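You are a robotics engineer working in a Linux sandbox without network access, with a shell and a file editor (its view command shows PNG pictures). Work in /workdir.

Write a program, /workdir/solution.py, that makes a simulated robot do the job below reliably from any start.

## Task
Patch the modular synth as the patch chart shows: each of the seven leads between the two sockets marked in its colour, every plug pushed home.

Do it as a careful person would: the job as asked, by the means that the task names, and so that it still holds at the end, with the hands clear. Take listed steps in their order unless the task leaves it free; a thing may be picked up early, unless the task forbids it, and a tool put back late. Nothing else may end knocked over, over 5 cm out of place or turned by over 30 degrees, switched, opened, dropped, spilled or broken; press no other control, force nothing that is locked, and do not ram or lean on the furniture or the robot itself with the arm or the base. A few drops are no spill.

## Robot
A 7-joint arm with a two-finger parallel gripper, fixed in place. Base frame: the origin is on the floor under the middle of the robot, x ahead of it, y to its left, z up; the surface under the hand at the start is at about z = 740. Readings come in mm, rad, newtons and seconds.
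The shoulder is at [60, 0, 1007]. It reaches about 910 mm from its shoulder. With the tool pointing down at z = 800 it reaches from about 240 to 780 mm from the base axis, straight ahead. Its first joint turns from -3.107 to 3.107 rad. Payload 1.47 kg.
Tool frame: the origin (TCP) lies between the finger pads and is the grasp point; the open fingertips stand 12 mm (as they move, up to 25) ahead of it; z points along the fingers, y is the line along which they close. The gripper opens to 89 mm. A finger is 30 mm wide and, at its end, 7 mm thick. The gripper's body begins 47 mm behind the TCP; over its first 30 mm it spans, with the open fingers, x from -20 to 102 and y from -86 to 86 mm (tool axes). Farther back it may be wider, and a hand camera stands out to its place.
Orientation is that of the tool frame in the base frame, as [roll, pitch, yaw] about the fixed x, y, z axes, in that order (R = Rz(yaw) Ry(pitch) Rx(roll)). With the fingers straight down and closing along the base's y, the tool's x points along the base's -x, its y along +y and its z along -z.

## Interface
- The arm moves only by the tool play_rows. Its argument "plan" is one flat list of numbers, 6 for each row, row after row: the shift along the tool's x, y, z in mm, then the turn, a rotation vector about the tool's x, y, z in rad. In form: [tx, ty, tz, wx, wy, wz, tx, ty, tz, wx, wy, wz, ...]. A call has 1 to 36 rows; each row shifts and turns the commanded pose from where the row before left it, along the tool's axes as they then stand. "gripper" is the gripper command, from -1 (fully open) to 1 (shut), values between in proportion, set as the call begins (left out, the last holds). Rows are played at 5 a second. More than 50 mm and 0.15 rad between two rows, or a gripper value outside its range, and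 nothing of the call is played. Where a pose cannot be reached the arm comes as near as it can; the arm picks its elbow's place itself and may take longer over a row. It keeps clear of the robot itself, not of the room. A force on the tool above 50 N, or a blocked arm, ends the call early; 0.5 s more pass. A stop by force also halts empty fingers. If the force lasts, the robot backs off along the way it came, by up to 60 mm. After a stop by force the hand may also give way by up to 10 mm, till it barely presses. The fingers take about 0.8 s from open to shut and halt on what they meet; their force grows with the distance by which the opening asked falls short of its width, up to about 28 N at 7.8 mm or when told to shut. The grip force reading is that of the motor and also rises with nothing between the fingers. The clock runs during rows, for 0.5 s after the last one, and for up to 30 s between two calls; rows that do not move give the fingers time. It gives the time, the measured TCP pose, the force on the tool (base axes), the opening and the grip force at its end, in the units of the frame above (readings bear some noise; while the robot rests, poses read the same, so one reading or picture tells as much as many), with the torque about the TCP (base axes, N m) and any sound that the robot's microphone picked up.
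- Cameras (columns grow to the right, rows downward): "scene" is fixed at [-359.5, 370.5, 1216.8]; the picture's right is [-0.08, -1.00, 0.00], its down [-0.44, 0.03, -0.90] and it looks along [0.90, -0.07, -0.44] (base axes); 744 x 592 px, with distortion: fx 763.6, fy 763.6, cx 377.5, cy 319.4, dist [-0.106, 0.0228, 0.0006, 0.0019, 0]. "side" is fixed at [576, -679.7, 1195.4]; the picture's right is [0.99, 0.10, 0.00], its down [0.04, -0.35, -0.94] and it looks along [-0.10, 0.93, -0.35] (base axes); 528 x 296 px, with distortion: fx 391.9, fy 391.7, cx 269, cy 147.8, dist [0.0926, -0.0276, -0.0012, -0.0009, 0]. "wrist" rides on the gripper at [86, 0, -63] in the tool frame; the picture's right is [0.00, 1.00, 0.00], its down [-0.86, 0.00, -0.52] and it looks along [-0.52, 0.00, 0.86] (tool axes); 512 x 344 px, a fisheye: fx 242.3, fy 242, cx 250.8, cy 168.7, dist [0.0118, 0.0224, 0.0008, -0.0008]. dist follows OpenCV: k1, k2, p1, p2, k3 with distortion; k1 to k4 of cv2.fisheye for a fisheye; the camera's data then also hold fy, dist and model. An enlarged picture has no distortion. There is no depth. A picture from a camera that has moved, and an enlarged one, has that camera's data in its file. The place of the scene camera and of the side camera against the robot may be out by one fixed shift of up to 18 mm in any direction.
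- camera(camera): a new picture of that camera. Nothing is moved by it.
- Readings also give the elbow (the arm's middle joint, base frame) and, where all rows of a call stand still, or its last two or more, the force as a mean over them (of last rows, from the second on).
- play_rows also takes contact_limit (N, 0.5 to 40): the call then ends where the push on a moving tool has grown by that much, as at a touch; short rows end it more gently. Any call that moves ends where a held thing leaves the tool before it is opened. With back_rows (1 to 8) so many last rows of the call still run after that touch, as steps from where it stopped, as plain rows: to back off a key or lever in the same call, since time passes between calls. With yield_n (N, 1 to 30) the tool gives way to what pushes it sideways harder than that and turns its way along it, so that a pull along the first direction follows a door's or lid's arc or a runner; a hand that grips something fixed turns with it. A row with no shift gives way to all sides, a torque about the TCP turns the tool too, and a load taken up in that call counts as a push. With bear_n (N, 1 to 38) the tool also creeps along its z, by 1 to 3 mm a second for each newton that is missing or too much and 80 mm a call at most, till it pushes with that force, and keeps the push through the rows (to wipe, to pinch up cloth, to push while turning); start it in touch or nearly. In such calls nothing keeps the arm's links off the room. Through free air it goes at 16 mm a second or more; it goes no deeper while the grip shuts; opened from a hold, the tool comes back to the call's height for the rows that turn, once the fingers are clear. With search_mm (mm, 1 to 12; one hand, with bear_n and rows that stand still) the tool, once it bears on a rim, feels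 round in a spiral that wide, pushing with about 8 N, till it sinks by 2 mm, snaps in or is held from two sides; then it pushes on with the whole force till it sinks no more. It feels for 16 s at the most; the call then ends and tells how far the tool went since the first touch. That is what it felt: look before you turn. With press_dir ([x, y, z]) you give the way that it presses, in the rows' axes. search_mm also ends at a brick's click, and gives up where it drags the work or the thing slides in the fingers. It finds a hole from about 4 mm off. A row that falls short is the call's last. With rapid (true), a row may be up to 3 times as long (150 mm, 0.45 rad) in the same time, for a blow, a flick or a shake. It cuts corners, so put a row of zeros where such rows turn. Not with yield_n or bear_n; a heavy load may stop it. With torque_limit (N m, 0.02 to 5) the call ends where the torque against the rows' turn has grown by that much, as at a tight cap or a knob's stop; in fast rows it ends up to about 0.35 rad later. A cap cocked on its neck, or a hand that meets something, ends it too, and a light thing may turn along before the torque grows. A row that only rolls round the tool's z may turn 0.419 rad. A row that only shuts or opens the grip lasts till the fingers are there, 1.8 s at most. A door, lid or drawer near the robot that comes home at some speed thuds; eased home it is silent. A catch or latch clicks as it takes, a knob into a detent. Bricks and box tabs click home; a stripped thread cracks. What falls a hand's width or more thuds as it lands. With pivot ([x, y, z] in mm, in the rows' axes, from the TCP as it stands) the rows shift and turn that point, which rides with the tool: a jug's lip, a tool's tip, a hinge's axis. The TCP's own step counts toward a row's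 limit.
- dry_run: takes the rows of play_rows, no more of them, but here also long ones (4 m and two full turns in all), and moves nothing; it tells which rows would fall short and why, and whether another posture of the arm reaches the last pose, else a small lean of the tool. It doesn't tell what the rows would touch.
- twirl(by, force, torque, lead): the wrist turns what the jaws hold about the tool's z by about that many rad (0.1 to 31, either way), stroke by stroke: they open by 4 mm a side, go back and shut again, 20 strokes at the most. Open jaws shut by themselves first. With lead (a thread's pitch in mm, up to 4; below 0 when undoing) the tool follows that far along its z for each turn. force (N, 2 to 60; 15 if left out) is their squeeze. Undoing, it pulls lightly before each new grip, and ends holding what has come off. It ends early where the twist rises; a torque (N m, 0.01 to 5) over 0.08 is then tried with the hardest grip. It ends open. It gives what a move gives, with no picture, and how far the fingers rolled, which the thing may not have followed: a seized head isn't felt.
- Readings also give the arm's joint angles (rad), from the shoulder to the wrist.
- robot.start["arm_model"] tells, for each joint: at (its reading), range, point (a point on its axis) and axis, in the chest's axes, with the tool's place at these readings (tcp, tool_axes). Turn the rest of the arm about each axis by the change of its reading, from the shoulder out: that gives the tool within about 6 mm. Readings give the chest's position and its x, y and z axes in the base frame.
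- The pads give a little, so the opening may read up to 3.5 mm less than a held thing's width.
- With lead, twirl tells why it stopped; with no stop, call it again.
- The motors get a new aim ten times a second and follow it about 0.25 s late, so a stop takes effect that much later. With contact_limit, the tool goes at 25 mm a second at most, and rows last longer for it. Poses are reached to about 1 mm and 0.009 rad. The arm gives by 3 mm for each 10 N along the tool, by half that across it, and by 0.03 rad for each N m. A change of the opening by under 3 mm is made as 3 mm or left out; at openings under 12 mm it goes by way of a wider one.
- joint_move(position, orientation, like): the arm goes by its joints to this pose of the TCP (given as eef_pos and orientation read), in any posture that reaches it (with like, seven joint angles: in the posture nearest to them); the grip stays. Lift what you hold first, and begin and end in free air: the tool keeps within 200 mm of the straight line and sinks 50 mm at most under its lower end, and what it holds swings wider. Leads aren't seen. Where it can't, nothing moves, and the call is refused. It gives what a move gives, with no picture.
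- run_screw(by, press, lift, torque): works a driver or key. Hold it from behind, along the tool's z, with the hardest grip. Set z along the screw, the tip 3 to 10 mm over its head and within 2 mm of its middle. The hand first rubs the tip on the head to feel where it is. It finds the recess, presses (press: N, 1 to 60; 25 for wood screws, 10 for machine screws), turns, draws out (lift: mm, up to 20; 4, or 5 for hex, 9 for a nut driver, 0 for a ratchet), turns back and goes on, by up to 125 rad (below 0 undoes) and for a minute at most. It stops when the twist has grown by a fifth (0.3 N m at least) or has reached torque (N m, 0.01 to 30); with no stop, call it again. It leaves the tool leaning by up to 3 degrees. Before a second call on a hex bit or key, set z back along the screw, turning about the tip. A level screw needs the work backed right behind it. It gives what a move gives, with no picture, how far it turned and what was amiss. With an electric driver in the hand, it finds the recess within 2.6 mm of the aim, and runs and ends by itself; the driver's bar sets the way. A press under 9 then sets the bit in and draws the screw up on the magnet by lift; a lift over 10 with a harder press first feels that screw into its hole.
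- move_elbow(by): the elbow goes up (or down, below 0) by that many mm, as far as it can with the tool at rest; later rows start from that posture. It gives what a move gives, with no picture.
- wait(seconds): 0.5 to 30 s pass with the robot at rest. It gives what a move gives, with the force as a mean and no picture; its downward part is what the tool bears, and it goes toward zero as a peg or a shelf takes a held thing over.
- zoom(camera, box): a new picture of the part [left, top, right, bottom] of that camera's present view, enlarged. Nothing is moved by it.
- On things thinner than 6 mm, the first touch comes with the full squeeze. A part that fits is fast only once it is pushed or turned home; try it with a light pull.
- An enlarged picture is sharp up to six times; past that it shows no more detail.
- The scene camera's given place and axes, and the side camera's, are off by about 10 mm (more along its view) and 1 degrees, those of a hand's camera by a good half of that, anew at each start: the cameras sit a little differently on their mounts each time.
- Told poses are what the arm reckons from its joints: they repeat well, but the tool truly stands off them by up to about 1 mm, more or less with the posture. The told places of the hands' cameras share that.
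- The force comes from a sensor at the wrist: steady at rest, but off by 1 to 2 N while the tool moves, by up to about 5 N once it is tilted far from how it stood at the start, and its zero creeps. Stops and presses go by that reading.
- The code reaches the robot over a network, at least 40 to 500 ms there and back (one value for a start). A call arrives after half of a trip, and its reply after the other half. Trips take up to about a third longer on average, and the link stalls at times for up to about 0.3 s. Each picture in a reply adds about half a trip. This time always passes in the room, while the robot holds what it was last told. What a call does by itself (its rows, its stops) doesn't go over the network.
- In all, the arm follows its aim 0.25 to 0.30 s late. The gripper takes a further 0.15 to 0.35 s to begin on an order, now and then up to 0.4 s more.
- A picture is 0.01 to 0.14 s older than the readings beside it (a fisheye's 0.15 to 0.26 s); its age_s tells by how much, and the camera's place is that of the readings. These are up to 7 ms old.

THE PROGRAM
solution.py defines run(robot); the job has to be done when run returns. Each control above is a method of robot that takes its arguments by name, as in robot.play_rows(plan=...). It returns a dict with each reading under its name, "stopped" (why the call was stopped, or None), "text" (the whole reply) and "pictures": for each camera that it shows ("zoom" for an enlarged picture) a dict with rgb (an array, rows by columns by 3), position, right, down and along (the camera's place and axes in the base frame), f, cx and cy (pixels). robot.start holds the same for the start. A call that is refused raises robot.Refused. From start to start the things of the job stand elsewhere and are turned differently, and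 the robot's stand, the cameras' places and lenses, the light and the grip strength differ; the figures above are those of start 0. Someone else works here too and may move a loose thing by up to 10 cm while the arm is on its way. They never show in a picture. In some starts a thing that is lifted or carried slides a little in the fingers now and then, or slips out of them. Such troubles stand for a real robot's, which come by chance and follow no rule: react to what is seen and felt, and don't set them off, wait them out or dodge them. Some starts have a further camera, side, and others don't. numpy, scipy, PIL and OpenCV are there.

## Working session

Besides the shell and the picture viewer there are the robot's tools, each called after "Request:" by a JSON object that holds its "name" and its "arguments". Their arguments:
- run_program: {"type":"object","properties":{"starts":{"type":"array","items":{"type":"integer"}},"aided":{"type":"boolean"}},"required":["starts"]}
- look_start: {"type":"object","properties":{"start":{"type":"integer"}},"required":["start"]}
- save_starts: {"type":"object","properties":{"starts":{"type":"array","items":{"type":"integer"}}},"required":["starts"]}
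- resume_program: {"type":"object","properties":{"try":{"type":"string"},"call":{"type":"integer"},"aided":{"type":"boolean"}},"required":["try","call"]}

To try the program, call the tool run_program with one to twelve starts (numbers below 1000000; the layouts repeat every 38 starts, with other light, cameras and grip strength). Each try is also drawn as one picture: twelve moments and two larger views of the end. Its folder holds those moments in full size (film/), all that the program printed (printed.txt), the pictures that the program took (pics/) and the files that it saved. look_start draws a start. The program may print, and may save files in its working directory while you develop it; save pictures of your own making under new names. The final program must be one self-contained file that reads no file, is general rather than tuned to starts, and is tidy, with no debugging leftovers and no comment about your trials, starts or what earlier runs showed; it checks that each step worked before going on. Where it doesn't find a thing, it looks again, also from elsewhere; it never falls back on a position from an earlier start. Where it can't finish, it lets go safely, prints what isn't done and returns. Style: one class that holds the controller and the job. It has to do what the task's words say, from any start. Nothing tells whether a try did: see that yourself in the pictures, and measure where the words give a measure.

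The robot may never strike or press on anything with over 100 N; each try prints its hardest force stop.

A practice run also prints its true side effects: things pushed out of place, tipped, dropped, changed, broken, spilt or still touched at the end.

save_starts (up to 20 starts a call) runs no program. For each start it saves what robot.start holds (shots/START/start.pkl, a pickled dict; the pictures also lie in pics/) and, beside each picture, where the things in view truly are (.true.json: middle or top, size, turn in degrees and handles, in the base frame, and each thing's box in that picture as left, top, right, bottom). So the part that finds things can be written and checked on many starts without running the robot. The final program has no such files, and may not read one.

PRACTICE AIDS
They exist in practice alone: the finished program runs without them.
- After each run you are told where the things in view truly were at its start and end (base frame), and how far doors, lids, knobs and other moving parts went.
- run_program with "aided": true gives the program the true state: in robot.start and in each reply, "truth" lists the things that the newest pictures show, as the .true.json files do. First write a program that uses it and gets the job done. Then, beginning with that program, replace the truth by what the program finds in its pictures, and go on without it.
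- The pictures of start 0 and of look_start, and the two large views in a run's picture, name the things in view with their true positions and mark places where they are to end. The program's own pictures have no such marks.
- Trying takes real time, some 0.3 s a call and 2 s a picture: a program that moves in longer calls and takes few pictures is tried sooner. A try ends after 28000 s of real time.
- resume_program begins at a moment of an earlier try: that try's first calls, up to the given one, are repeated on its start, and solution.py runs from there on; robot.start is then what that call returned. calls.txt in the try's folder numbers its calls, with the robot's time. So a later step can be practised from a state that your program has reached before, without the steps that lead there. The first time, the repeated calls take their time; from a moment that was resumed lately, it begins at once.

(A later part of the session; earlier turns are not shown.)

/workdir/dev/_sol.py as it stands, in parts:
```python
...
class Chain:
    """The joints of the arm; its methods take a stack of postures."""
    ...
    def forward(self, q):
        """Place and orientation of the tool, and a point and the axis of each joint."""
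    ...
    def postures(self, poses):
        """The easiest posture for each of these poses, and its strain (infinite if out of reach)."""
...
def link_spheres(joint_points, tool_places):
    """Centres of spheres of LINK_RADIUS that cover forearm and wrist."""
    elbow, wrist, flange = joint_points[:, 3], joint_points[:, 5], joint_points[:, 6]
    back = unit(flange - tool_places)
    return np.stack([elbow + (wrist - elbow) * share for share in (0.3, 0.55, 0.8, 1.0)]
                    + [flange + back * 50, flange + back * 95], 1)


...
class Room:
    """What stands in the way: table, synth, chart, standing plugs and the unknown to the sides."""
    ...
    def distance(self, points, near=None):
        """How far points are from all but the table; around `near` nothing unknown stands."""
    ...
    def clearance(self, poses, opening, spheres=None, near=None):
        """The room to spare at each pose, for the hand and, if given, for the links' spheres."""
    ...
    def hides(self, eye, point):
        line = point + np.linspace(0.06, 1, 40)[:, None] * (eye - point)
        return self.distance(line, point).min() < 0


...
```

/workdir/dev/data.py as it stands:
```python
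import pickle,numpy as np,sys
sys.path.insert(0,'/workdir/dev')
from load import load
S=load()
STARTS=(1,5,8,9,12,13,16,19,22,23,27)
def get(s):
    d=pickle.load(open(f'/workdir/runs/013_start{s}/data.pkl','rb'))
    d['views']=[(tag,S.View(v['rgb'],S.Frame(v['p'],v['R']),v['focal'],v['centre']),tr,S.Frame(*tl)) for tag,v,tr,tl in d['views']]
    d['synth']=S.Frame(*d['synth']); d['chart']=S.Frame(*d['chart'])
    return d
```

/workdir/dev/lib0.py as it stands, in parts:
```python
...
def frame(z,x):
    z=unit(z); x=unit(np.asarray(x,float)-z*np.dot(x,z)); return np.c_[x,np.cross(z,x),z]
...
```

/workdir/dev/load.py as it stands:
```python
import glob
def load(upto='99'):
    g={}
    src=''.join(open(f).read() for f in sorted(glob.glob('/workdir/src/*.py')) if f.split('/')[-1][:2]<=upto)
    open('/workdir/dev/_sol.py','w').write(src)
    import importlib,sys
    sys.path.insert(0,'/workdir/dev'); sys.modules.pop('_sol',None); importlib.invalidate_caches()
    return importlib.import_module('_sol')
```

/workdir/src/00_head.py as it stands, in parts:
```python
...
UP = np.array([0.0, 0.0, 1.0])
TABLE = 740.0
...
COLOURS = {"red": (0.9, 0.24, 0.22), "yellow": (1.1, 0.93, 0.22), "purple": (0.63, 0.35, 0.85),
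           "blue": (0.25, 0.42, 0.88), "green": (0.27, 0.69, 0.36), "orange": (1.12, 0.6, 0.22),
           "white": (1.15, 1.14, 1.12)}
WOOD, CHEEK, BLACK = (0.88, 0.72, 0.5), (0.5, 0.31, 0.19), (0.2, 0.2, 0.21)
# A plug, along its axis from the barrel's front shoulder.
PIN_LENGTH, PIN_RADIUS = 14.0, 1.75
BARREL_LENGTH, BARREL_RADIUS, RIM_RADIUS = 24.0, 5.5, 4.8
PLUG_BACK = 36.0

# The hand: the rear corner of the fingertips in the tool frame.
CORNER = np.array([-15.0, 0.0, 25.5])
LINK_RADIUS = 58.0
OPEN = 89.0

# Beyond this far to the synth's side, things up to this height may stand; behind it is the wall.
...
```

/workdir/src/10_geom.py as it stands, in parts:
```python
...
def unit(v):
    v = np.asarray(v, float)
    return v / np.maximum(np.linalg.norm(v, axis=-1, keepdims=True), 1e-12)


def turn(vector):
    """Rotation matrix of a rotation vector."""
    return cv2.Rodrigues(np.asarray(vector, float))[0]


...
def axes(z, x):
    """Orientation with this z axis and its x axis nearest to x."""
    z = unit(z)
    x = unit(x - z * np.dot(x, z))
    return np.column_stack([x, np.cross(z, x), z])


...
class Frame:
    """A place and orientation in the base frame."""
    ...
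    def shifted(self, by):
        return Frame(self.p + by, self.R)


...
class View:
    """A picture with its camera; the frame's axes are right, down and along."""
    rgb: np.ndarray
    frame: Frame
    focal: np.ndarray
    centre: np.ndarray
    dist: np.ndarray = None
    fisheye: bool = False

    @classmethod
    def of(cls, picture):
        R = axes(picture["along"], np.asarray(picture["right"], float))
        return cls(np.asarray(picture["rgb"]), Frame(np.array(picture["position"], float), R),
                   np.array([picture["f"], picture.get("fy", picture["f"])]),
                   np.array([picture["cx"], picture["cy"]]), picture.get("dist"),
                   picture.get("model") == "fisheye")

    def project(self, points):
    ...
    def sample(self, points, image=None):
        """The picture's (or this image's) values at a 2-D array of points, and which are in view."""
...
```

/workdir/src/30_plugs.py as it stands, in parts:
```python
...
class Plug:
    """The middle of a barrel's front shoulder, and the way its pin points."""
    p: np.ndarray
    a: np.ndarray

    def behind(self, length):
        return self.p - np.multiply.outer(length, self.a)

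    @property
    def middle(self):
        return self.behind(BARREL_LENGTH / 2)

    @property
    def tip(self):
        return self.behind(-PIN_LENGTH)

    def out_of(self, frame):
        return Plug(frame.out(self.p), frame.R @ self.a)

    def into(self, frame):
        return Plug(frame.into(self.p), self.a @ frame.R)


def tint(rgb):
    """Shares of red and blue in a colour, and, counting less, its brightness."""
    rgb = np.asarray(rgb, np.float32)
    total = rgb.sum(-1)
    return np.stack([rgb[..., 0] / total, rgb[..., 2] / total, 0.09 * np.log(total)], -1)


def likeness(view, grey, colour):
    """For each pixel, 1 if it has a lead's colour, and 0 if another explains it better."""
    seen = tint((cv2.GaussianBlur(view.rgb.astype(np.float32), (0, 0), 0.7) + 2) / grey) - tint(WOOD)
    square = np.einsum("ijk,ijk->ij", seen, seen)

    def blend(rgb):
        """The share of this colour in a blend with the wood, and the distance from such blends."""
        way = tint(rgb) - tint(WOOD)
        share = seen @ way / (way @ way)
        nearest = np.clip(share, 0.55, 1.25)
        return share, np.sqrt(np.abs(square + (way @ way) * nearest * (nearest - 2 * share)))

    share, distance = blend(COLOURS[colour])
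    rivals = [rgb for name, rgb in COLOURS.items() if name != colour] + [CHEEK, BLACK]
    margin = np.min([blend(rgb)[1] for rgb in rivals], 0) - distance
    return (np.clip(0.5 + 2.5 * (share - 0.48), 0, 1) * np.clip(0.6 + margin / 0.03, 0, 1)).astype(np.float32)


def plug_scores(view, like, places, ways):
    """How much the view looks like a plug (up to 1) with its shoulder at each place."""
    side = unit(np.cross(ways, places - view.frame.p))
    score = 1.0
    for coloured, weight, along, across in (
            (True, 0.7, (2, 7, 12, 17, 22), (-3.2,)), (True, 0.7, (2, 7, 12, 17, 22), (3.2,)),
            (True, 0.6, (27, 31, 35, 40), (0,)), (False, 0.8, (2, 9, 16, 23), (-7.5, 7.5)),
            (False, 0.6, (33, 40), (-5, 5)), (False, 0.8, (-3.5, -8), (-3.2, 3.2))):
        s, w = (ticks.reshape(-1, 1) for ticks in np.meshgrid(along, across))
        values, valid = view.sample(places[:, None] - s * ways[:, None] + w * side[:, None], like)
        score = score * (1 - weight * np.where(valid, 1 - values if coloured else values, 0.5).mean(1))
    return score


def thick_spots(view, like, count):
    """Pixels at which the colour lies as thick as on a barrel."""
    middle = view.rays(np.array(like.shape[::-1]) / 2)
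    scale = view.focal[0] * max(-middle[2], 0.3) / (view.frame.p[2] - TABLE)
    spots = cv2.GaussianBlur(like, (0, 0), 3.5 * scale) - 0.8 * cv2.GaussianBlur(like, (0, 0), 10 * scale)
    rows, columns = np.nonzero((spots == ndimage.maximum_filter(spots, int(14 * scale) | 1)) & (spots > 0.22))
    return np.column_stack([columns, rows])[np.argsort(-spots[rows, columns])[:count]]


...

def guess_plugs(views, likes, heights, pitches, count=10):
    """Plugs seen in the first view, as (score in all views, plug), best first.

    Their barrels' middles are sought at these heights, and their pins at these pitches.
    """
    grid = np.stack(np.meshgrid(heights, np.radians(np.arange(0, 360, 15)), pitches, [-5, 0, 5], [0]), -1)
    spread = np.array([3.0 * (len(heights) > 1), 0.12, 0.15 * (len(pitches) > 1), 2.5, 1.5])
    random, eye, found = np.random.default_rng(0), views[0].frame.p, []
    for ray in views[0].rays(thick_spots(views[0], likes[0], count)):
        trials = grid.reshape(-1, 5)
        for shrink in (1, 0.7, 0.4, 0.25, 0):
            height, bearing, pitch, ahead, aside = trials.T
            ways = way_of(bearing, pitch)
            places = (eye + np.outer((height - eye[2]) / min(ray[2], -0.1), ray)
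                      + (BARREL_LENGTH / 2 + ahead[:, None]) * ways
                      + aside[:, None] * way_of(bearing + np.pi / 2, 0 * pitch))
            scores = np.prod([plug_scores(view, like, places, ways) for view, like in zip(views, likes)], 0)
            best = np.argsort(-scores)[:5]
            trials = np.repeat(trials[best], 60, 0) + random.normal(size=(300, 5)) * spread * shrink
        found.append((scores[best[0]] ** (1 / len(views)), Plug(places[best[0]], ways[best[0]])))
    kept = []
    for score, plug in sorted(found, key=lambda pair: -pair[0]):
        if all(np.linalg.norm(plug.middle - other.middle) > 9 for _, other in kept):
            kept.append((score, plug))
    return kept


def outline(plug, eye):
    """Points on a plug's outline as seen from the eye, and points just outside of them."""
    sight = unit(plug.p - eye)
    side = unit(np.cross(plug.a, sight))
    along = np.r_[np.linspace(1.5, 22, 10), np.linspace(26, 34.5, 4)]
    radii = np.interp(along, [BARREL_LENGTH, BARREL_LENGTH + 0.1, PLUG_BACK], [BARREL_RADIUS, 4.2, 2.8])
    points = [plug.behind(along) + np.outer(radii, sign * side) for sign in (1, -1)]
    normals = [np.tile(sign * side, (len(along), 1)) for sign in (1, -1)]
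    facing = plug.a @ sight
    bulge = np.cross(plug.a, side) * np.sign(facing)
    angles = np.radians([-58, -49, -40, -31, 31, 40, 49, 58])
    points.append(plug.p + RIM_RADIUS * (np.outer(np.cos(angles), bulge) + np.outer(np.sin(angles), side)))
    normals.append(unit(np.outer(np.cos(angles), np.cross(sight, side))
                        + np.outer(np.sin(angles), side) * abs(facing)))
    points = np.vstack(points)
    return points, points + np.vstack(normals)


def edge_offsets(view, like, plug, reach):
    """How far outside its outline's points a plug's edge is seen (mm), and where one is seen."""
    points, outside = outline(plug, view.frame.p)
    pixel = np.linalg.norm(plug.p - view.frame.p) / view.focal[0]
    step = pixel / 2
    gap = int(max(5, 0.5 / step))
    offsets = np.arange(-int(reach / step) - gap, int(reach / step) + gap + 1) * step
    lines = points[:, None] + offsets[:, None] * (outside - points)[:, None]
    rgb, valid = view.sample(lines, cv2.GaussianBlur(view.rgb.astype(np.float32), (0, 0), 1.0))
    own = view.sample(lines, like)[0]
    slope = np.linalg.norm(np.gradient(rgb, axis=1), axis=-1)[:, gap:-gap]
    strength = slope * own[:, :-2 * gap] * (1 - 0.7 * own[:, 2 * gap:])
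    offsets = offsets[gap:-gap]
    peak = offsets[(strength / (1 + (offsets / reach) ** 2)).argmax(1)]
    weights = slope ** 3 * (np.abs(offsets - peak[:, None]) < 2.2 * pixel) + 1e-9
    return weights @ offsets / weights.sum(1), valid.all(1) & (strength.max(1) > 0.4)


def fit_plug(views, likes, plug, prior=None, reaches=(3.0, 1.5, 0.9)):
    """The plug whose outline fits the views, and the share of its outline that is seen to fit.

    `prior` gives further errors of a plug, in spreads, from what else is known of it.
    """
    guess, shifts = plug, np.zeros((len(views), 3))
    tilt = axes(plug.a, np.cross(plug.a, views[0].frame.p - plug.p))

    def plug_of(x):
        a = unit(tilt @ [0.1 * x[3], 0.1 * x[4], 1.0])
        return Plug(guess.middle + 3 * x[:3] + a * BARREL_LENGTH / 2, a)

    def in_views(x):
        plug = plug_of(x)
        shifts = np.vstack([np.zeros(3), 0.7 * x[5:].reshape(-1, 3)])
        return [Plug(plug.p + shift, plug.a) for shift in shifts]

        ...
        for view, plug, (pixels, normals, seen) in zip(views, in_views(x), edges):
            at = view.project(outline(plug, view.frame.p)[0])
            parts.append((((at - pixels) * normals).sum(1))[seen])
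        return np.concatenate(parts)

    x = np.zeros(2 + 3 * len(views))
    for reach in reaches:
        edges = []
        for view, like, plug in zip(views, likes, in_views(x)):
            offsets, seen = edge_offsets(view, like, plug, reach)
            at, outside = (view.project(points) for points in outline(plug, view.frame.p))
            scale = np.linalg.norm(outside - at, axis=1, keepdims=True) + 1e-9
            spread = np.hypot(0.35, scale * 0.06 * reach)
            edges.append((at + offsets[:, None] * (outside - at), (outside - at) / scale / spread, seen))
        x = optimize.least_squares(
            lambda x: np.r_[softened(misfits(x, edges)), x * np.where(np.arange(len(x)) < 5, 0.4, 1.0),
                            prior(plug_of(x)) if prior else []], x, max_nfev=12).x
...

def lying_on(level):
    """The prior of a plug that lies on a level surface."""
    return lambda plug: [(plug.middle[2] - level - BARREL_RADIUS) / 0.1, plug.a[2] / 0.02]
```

View /workdir/dev/out/pl3.png

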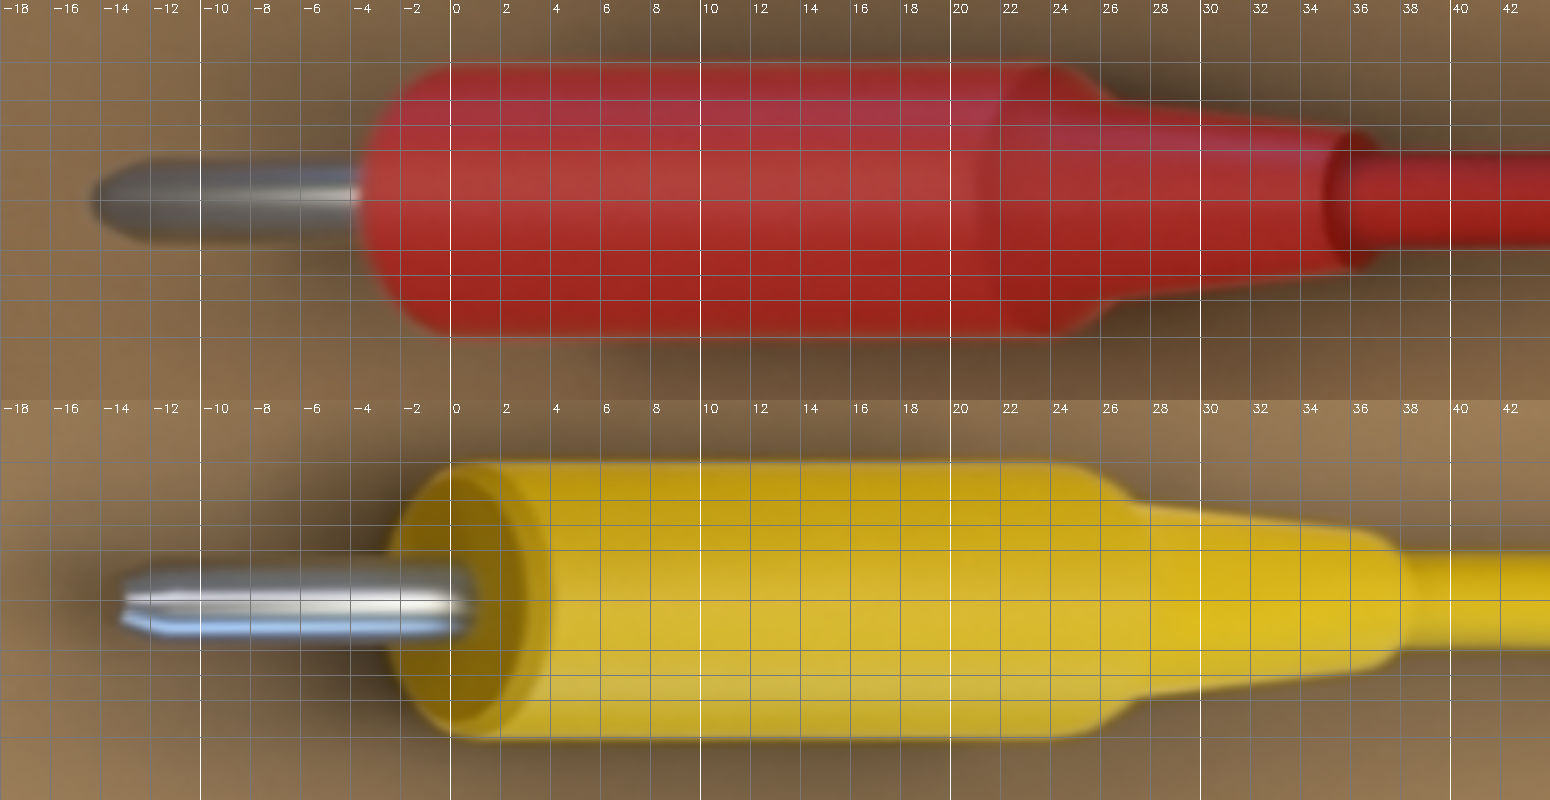

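```bash
cd /workdir; python3 - <<'E'
s=open('src/00_head.py').read()
s=s.replace("BARREL_LENGTH, BARREL_RADIUS, RIM_RADIUS = 24.0, 5.5, 4.8\nPLUG_BACK = 36.0\n",
"""BARREL_LENGTH, BARREL_RADIUS, CHAMFER = 24.0, 5.5, 0.6
PLUG_BACK = 36.0
DETENT = 8.0

# A lead: how high it is held to hang free, and how far apart the backs of its plugs may be taken.
HANGING_LEVEL, HANGING_UPRIGHT, TETHER = 365.0, 300.0, 215.0
""")
s=s.replace("PIN_LENGTH, PIN_RADIUS = 14.0, 1.75","PIN_LENGTH = 14.0")
s=s.replace("OPEN = 89.0\n","GAP, GRIP_DEPTH = 22.0, 4.7\n")
open('src/00_head.py','w').write(s)

s=open('src/10_geom.py').read()
s=s.replace("    fisheye: bool = False\n","    fisheye: bool = False\n    likes: dict = None\n")
s=s.replace('"""A picture with its camera; the frame\'s axes are right, down and along."""','"""A picture with its camera (axes: right, down, along) and its likeness to each lead\'s colour."""')
open('src/10_geom.py','w').write(s)

s=open('src/30_plugs.py').read()
a=s.index('def likeness'); b=s.index('def plug_scores')
s=s[:a]+'''def likenesses(view, grey):
    """For each lead and pixel, 1 if it has the lead's colour, and 0 if another explains it better."""
    seen = tint((cv2.GaussianBlur(view.rgb.astype(np.float32), (0, 0), 0.7) + 2) / grey) - tint(WOOD)
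    square = np.einsum("ijk,ijk->ij", seen, seen)
    shares, distances = [], []
    for way in tint([*COLOURS.values(), CHEEK, BLACK]) - tint(WOOD):
        shares.append(seen @ way / (way @ way))
        nearest = np.clip(shares[-1], 0.55, 1.25)
        distances.append(np.sqrt(np.abs(square + (way @ way) * nearest * (nearest - 2 * shares[-1]))))
    likes = {}
    for k, colour in enumerate(COLOURS):
        margin = np.min(distances[:k] + distances[k + 1:], 0) - distances[k]
        likes[colour] = np.clip(2.5 * shares[k] - 0.7, 0, 1) * np.clip(0.6 + margin / 0.03, 0, 1)
    return likes


'''+s[b:]
s=s.replace("def plug_scores(view, like, places, ways):","def plug_scores(view, colour, places, ways):")
s=s.replace("w * side[:, None], like)","w * side[:, None], view.likes[colour])")
s=s.replace("(2, 7, 12, 17, 22), (-3.2,))","(2, 7, 12, 17, 22), (-3.5,))").replace("(2, 7, 12, 17, 22), (3.2,))","(2, 7, 12, 17, 22), (3.5,))").replace("(-7.5, 7.5)","(-8, 8)")
s=s.replace("def thick_spots(view, like, count):\n    \"\"\"Pixels at which the colour lies as thick as on a barrel.\"\"\"\n","def thick_spots(view, colour, count):\n    \"\"\"Pixels at which the colour lies as thick as on a barrel.\"\"\"\n    like = view.likes[colour]\n")
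s=s.replace("def guess_plugs(views, likes, heights","def guess_plugs(views, colour, heights").replace("thick_spots(views[0], likes[0], count)","thick_spots(views[0], colour, count)")
s=s.replace("[plug_scores(view, like, places, ways) for view, like in zip(views, likes)]","[plug_scores(view, colour, places, ways) for view in views]")
a=s.index('def outline'); b=s.index('def edge_offsets')
s=s[:a]+'''def outline(plug, eye):
    """Points on a plug's outline as seen from the eye, and points just outside of them."""
    sight = unit(plug.p - eye)
    side = unit(np.cross(plug.a, sight))
    along = np.r_[np.linspace(2, 22, 10), np.linspace(29, 34.5, 3)]
    radii = np.interp(along, [BARREL_LENGTH, 26, PLUG_BACK], [BARREL_RADIUS, 4.2, 2.85])
    points = [plug.behind(along) + np.outer(radii, sign * side) for sign in (1, -1)]
    normals = [np.tile(sign * side, (len(along), 1)) for sign in (1, -1)]
    facing = plug.a @ sight
    angles = np.radians(np.linspace(-58, 58, 10))[:, None]
    spokes = np.cos(angles) * np.cross(plug.a, side) * np.sign(facing) + np.sin(angles) * side
    normals.append(unit(np.cos(angles) * np.cross(sight, side) + np.sin(angles) * side * abs(facing)))
    wide = (normals[-1] * (spokes - plug.a)).sum(1, keepdims=True) > 0
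    points.append(plug.p + (BARREL_RADIUS - CHAMFER) * spokes + wide * CHAMFER * (spokes - plug.a))
    points = np.vstack(points)
    return points, points + np.vstack(normals)


'''+s[b:]
s=s.replace("def edge_offsets(view, like, plug, reach):","def edge_offsets(view, colour, plug, reach):").replace("own = view.sample(lines, like)[0]","own = view.sample(lines, view.likes[colour])[0]")
s=s.replace("def fit_plug(views, likes, plug, prior=None, reaches=(3.0, 1.5, 0.9)):","def fit_plug(views, colour, plug, prior=None, reaches=(3.0, 1.5, 0.9)):")
s=s.replace("    guess, shifts = plug, np.zeros((len(views), 3))\n","    guess = plug\n")
s=s.replace("for view, like, plug in zip(views, likes, in_views(x)):","for view, plug in zip(views, in_views(x)):").replace("edge_offsets(view, like, plug, reach)","edge_offsets(view, colour, plug, reach)")
a=s.index('def lying_on')
s=s[:a]+'''def lying_on(level, spread):
    """The prior of a plug that lies on a level surface."""
    return lambda plug: [(plug.middle[2] - level - BARREL_RADIUS) / spread, plug.a[2] / 0.025]


def near_to(known, eye, depth_spread, angle_spread):
    """The prior of a plug whose distance from the eye and whose direction are about known."""
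    return lambda plug: np.r_[(plug.behind(20) - known.behind(20)) @ unit(known.p - eye) / depth_spread,
                              (plug.a - known.a) / angle_spread]
'''
s=s.replace('''    def out_of(self, frame):''','''    @property
    def back(self):
        return self.behind(PLUG_BACK)

    @property
    def flat(self):
        """Whether it lies on the bare table."""
        return abs(self.middle[2] - TABLE - BARREL_RADIUS) < 2.8 and abs(self.a[2]) < 0.1

    def out_of(self, frame):''')
open('src/30_plugs.py','w').write(s)
E
cat > src/45_grips.py <<'E'


# ---------------------------------------------------------------- grips

@dataclass(frozen=True)
class Grip:
    """How the hand holds a barrel: at an angle to it, the camera on the pin's side (1) or the cord's."""
    angle: float
    side: int
    along: float
    roll: float = 0.0

    def down(self, plug):
        return turn(plug.a * self.roll) @ unit(plug.a * plug.a[2] - UP)

    def on(self, plug):
        """The hand's pose, with the fingertips' lowest corner so far along the plug and just past its axis."""
        down, c, s = self.down(plug), np.cos(self.angle), np.sin(self.angle)
        R = axes(plug.a * c + down * s, self.side * (plug.a * s - down * c))
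        corner = CORNER * [self.side * (1 if c >= 0 else -1), 1, 1]
        depth = GRIP_DEPTH - plug.flat * (GAP / 2 + 7) * abs(np.sin(self.roll))
        return Frame(plug.behind(self.along) + depth * down - R @ corner, R)

    def before(self, plug):
        """The pose from which the hand takes a last look and closes in."""
        pose = self.on(plug)
        return pose.shifted(-45 * pose.R[:, 2] - 10 * self.down(plug))


PLUGGING = Grip(np.radians(30), 1, 17.5)


def fetching_grips(plug):
    """Grips by which a plug can be moved about, each with what speaks against it."""
    grips = []
    for angle in np.radians([45, 60, 75, 89, 105, 120, 135]):
        slope = np.tan(angle)
        middle = BARREL_LENGTH / 2 + np.clip(GRIP_DEPTH * (slope - 1 / slope) / 2, -15, 15)
        for roll in np.radians([0, -8, 8] if plug.flat else [0, -15, 15, -35, 35, -60, 60, -90, 90]):
            for shift in (0, 7):
                cost = 0.8 * np.cos(angle) ** 2 + abs(roll) * (5 if plug.flat else 0.4) + 0.04 * shift
                grips += [(cost, Grip(angle, side, middle + shift, roll)) for side in (1, -1)]
    return grips


def underfoot(views, pose):
    """How much of any lead lies where the fingers of this pose come down (0 to about 1)."""
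    x, y = np.meshgrid(np.linspace(-15, 15, 11), [-19, -15, -11.5, -8.5, 8.5, 11.5, 15, 19])
    ends = pose.out(np.stack([x, y, np.full_like(x, CORNER[2])], -1)).reshape(-1, 3)
    lowest = ends[:, 2].min()
    backs = ends[ends[:, 2] < lowest + 1] - np.array([3, 6, 9, 12])[:, None, None] * pose.R[:, 2]
    points = np.vstack([ends, *backs])
    points = points[points[:, 2] < lowest + 6] * [1, 1, 0] + UP * (lowest + 3)
    seen = [np.max([view.sample(points[None], like)[0] for like in view.likes.values()], 0) for view in views]
    return min(1.0, 6 * np.min(seen, 0).mean())


def plugging_order(patch):
    """(colour, socket) pairs, lead by lead, a back socket where possible before the one in front of it."""
    order, left = [], dict(patch)
    while left:
        waiting = {socket for pair in left.values() for socket in pair}
        colour = min(left, key=lambda name: (
            sum((1, column) in waiting - set(left[name]) for row, column in left[name] if row == 0),
            -sum(row for row, _ in left[name]), min(column for _, column in left[name])))
        order += [(colour, socket) for socket in sorted(left.pop(colour), key=lambda s: (-s[0], s[1]))]
    return order
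E
cat > dev/t_gr.py <<'E'
from data import *
import time
np.set_printoptions(precision=2,suppress=True,linewidth=200)
for s in STARTS:
    d=get(s); g=d['grey']; st,log=pickle.load(open(f'/workdir/runs/013_start{s}/log.pkl','rb'))
    ch=S.Chain.of(st); room=S.Room(d['synth'],d['chart'],ch.points[0])
    vs=[v for tag,v,_,_ in d['views'] if tag=='survey']
    for v in vs: v.likes=S.likenesses(v,g)
    out=[]
    for c in S.COLOURS:
        found=[]
        for v in vs:
            for sc,pl in S.guess_plugs([v],c,[745.5],[0.]):
                loc=d['synth'].into(pl.p)
                if sc<.72 or abs(loc[0])>430 or room.hides(v.frame.p,pl.middle) or room.distance(pl.middle[None],pl.middle)[0]<0: continue
                found.append((sc,pl,v))
        found.sort(key=lambda x:-x[0]); pls=[]
        for sc,pl,v in found:
            if all(np.linalg.norm(pl.middle-o.middle)>15 for o,_ in pls): pls.append((pl,v))
        txt=c[0]+str(len(pls))
        for pl,v in pls[:2]:
            gs=[(-1,S.PLUGGING)]+S.fetching_grips(pl)
            poses=[x.on(pl) for _,x in gs]
            q,strain=ch.postures(poses)
            P,_,pts,_=ch.forward(q)
            cl=room.clearance(poses,22,S.link_spheres(pts,P),pl.middle)
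            cost=np.array([x[0] for x in gs])+strain+np.where(cl<2,np.inf,0)
            k=cost.argmin(); x=gs[k][1]
            txt+=f" [r{np.hypot(*pl.middle[:2]):.0f} {cost[k]:.1f} {np.degrees(x.angle):.0f}/{x.side}/{np.degrees(x.roll):.0f} u{S.underfoot([v],poses[k]):.1f}]" if np.isfinite(cost[k]) else f" [r{np.hypot(*pl.middle[:2]):.0f} NONE]"
        out.append(txt)
    print(s,' | '.join(out))
E
cd dev; time python3 t_gr.py
```

```text
1 r2 [r621 0.0 89/-1/0 u0.0] [r661 0.1 89/-1/0 u0.0] | y2 [r607 0.0 89/1/0 u0.1] [r647 0.0 89/1/0 u0.0] | p2 [r803 0.2 105/-1/0 u0.0] [r842 1.1 120/-1/-8 u0.0] | b2 [r517 0.0 89/-1/0 u0.0] [r474 0.0 89/-1/0 u0.0] | g2 [r751 0.1 89/-1/0 u0.0] [r709 0.1 89/-1/0 u0.0] | o2 [r714 0.1 89/1/0 u0.0] [r746 0.1 89/1/0 u0.0] | w2 [r560 0.0 89/-1/0 u0.0] [r519 0.0 89/-1/0 u1.0]
5 r2 [r546 0.0 89/1/0 u0.0] [r507 0.0 89/1/0 u0.0] | y2 [r422 -0.9 30/1/0 u0.0] [r379 -0.9 30/1/0 u0.0] | p2 [r714 0.1 89/-1/0 u0.0] [r679 0.1 89/-1/0 u0.0] | b2 [r352 0.1 75/-1/0 u0.0] [r395 0.8 75/1/8 u0.0] | g2 [r654 0.4 105/-1/0 u0.0] [r610 0.0 89/-1/0 u0.0] | o2 [r606 0.0 89/-1/0 u0.0] [r590 0.0 89/-1/0 u0.0] | w2 [r390 0.0 89/1/0 u0.4] [r430 0.0 89/1/0 u0.0]
8 r2 [r532 0.0 89/-1/0 u0.0] [r491 0.0 89/1/0 u0.0] | y2 [r387 -0.8 30/1/0 u0.0] [r409 -0.8 30/1/0 u0.0] | p2 [r748 0.1 89/1/0 u0.6] [r708 0.1 89/1/0 u0.8] | b2 [r324 -0.8 30/1/0 u0.0] [r368 0.1 75/-1/0 u0.0] | g2 [r642 0.0 89/1/0 u0.0] [r598 0.0 89/1/0 u0.0] | o2 [r694 0.1 89/-1/0 u0.0] [r658 0.1 89/-1/0 u0.0] | w2 [r424 0.0 89/1/0 u0.0] [r395 0.0 89/-1/0 u0.0]
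9 r2 [r502 0.0 89/1/0 u0.0] [r545 0.0 89/1/0 u0.0] | y2 [r396 0.0 89/-1/0 u0.0] [r418 0.0 89/-1/0 u0.0] | p2 [r731 0.1 89/-1/0 u0.0] [r756 0.1 89/-1/0 u0.0] | b2 [r348 0.1 75/-1/0 u0.0] [r310 0.1 75/-1/0 u0.0] | g2 [r588 0.0 89/-1/0 u0.0] [r630 0.0 89/-1/0 u0.0] | o2 [r630 0.0 89/1/0 u0.0] [r592 0.0 89/1/0 u0.0] | w2 [r412 0.0 89/-1/0 u0.9] [r438 0.0 89/-1/0 u0.0]
12 r2 [r437 0.0 89/1/0 u0.0] [r480 0.0 89/1/0 u0.0] | y2 [r381 -0.9 30/1/0 u0.0] [r337 -0.8 30/1/0 u0.0] | p2 [r613 0.0 89/-1/0 u0.0] [r646 0.0 89/1/0 u0.0] | b2 [r242 0.4 120/1/0 u0.3] [r284 0.7 135/-1/0 u0.4] | g2 [r501 0.0 89/-1/0 u0.0] [r544 0.0 89/-1/0 u0.0] | o2 [r596 0.0 89/-1/0 u0.1] [r561 0.0 89/1/0 u0.1] | w2 [r353 0.1 75/1/0 u0.0] [r396 0.0 89/-1/0 u0.0]
13 r2 [r565 0.0 89/-1/0 u0.0] [r610 0.0 89/-1/0 u0.0] | y2 [r399 0.0 89/1/0 u0.2] [r440 0.0 89/1/0 u0.2] | p2 [r635 0.0 89/-1/0 u0.1] [r677 0.1 89/-1/0 u0.3] | b2 [r456 0.0 89/-1/0 u0.0] [r424 0.0 89/-1/0 u0.0] | g2 [r731 0.2 105/-1/0 u0.0] [r687 0.1 89/-1/0 u0.0] | o2 [r472 0.0 89/1/0 u0.0] [r515 0.5 45/1/0 u0.1] | w2 [r496 0.0 89/-1/0 u0.7] [r533 0.0 89/-1/0 u0.0]
16 r2 [r625 0.1 89/1/0 u0.0] [r588 0.0 89/1/0 u0.0] | y2 [r460 0.7 89/1/-8 u0.0] [r425 0.0 89/1/0 u0.0] | p2 [r672 0.1 89/1/0 u0.2] [r715 0.1 89/1/0 u0.0] | b2 [r414 0.0 89/1/0 u0.1] [r373 -0.7 30/1/0 u0.0] | g2 [r659 0.1 89/1/0 u0.0] [r700 0.1 89/1/0 u0.0] | o2 [r578 0.0 89/-1/0 u0.0] [r592 0.0 89/-1/0 u0.0] | w2 [r480 0.1 75/-1/0 u0.0] [r448 0.0 89/-1/0 u0.0]
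19 r2 [r644 0.1 89/-1/0 u0.0] [r597 0.0 89/-1/0 u0.0] | y2 [r506 -0.8 30/1/0 u0.0] [r462 -0.8 30/1/0 u0.0] | p2 [r708 0.1 89/1/0 u0.0] [r745 0.1 89/-1/0 u0.0] | b2 [r450 0.0 89/1/0 u0.0] [r494 0.7 89/1/8 u0.0] | g2 [r709 0.1 89/1/0 u0.0] [r752 0.2 89/-1/0 u0.1] | o2 [r614 0.0 89/1/0 u0.0] [r649 0.0 89/1/0 u0.0] | w2 [r509 0.0 89/1/0 u1.0] [r525 0.0 89/1/0 u0.5]
22 r2 [r537 0.0 89/1/0 u0.0] [r577 0.0 89/1/0 u0.0] | y2 [r491 0.0 89/-1/0 u0.0] [r527 0.0 89/-1/0 u0.1] | p2 [r793 0.8 89/-1/-8 u0.0] [r750 0.1 89/-1/0 u0.0] | b2 [r378 -0.4 30/1/0 u0.2] [r413 -0.6 30/1/0 u0.0] | g2 [r620 0.0 89/1/0 u0.0] [r655 0.1 89/-1/0 u0.0] | o2 [r618 0.0 89/-1/0 u0.0] [r585 0.0 89/-1/0 u0.7] | w2 [r436 0.0 89/1/0 u0.0] [r479 0.0 89/1/0 u0.0]
23 r2 [r494 0.0 89/-1/0 u0.0] [r530 0.0 89/-1/0 u0.0] | y2 [r343 -0.8 30/1/0 u0.0] [r384 -0.8 30/1/0 u0.0] | p2 [r671 0.1 89/-1/0 u0.0] [r647 0.0 89/-1/0 u0.0] | b2 [r373 0.0 89/1/0 u0.0] [r412 0.4 120/1/0 u0.0] | g2 [r646 0.0 89/-1/0 u0.0] [r689 0.4 75/-1/0 u0.0] | o1 [r452 0.1 105/1/0 u0.0] | w2 [r405 0.0 89/-1/0 u0.5] [r446 0.0 89/-1/0 u0.0]
27 r2 [r644 0.1 89/-1/0 u0.0] [r601 0.0 89/-1/0 u0.0] | y2 [r487 0.0 89/1/0 u0.0] [r523 0.7 89/-1/-8 u0.0] | p2 [r720 0.1 89/1/0 u0.4] [r763 0.1 89/1/0 u0.0] | b2 [r421 -0.8 30/1/0 u0.0] [r382 -0.7 30/1/0 u0.0] | g2 [r744 0.1 89/1/0 u0.0] [r705 0.1 89/1/0 u0.0] | o2 [r633 0.0 89/1/0 u0.1] [r665 0.1 89/1/0 u0.0] | w2 [r527 0.0 89/-1/0 u0.6] [r503 0.0 89/-1/0 u0.4]
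real	0m24.545s
user	0m23.753s
sys	0m0.329s
```

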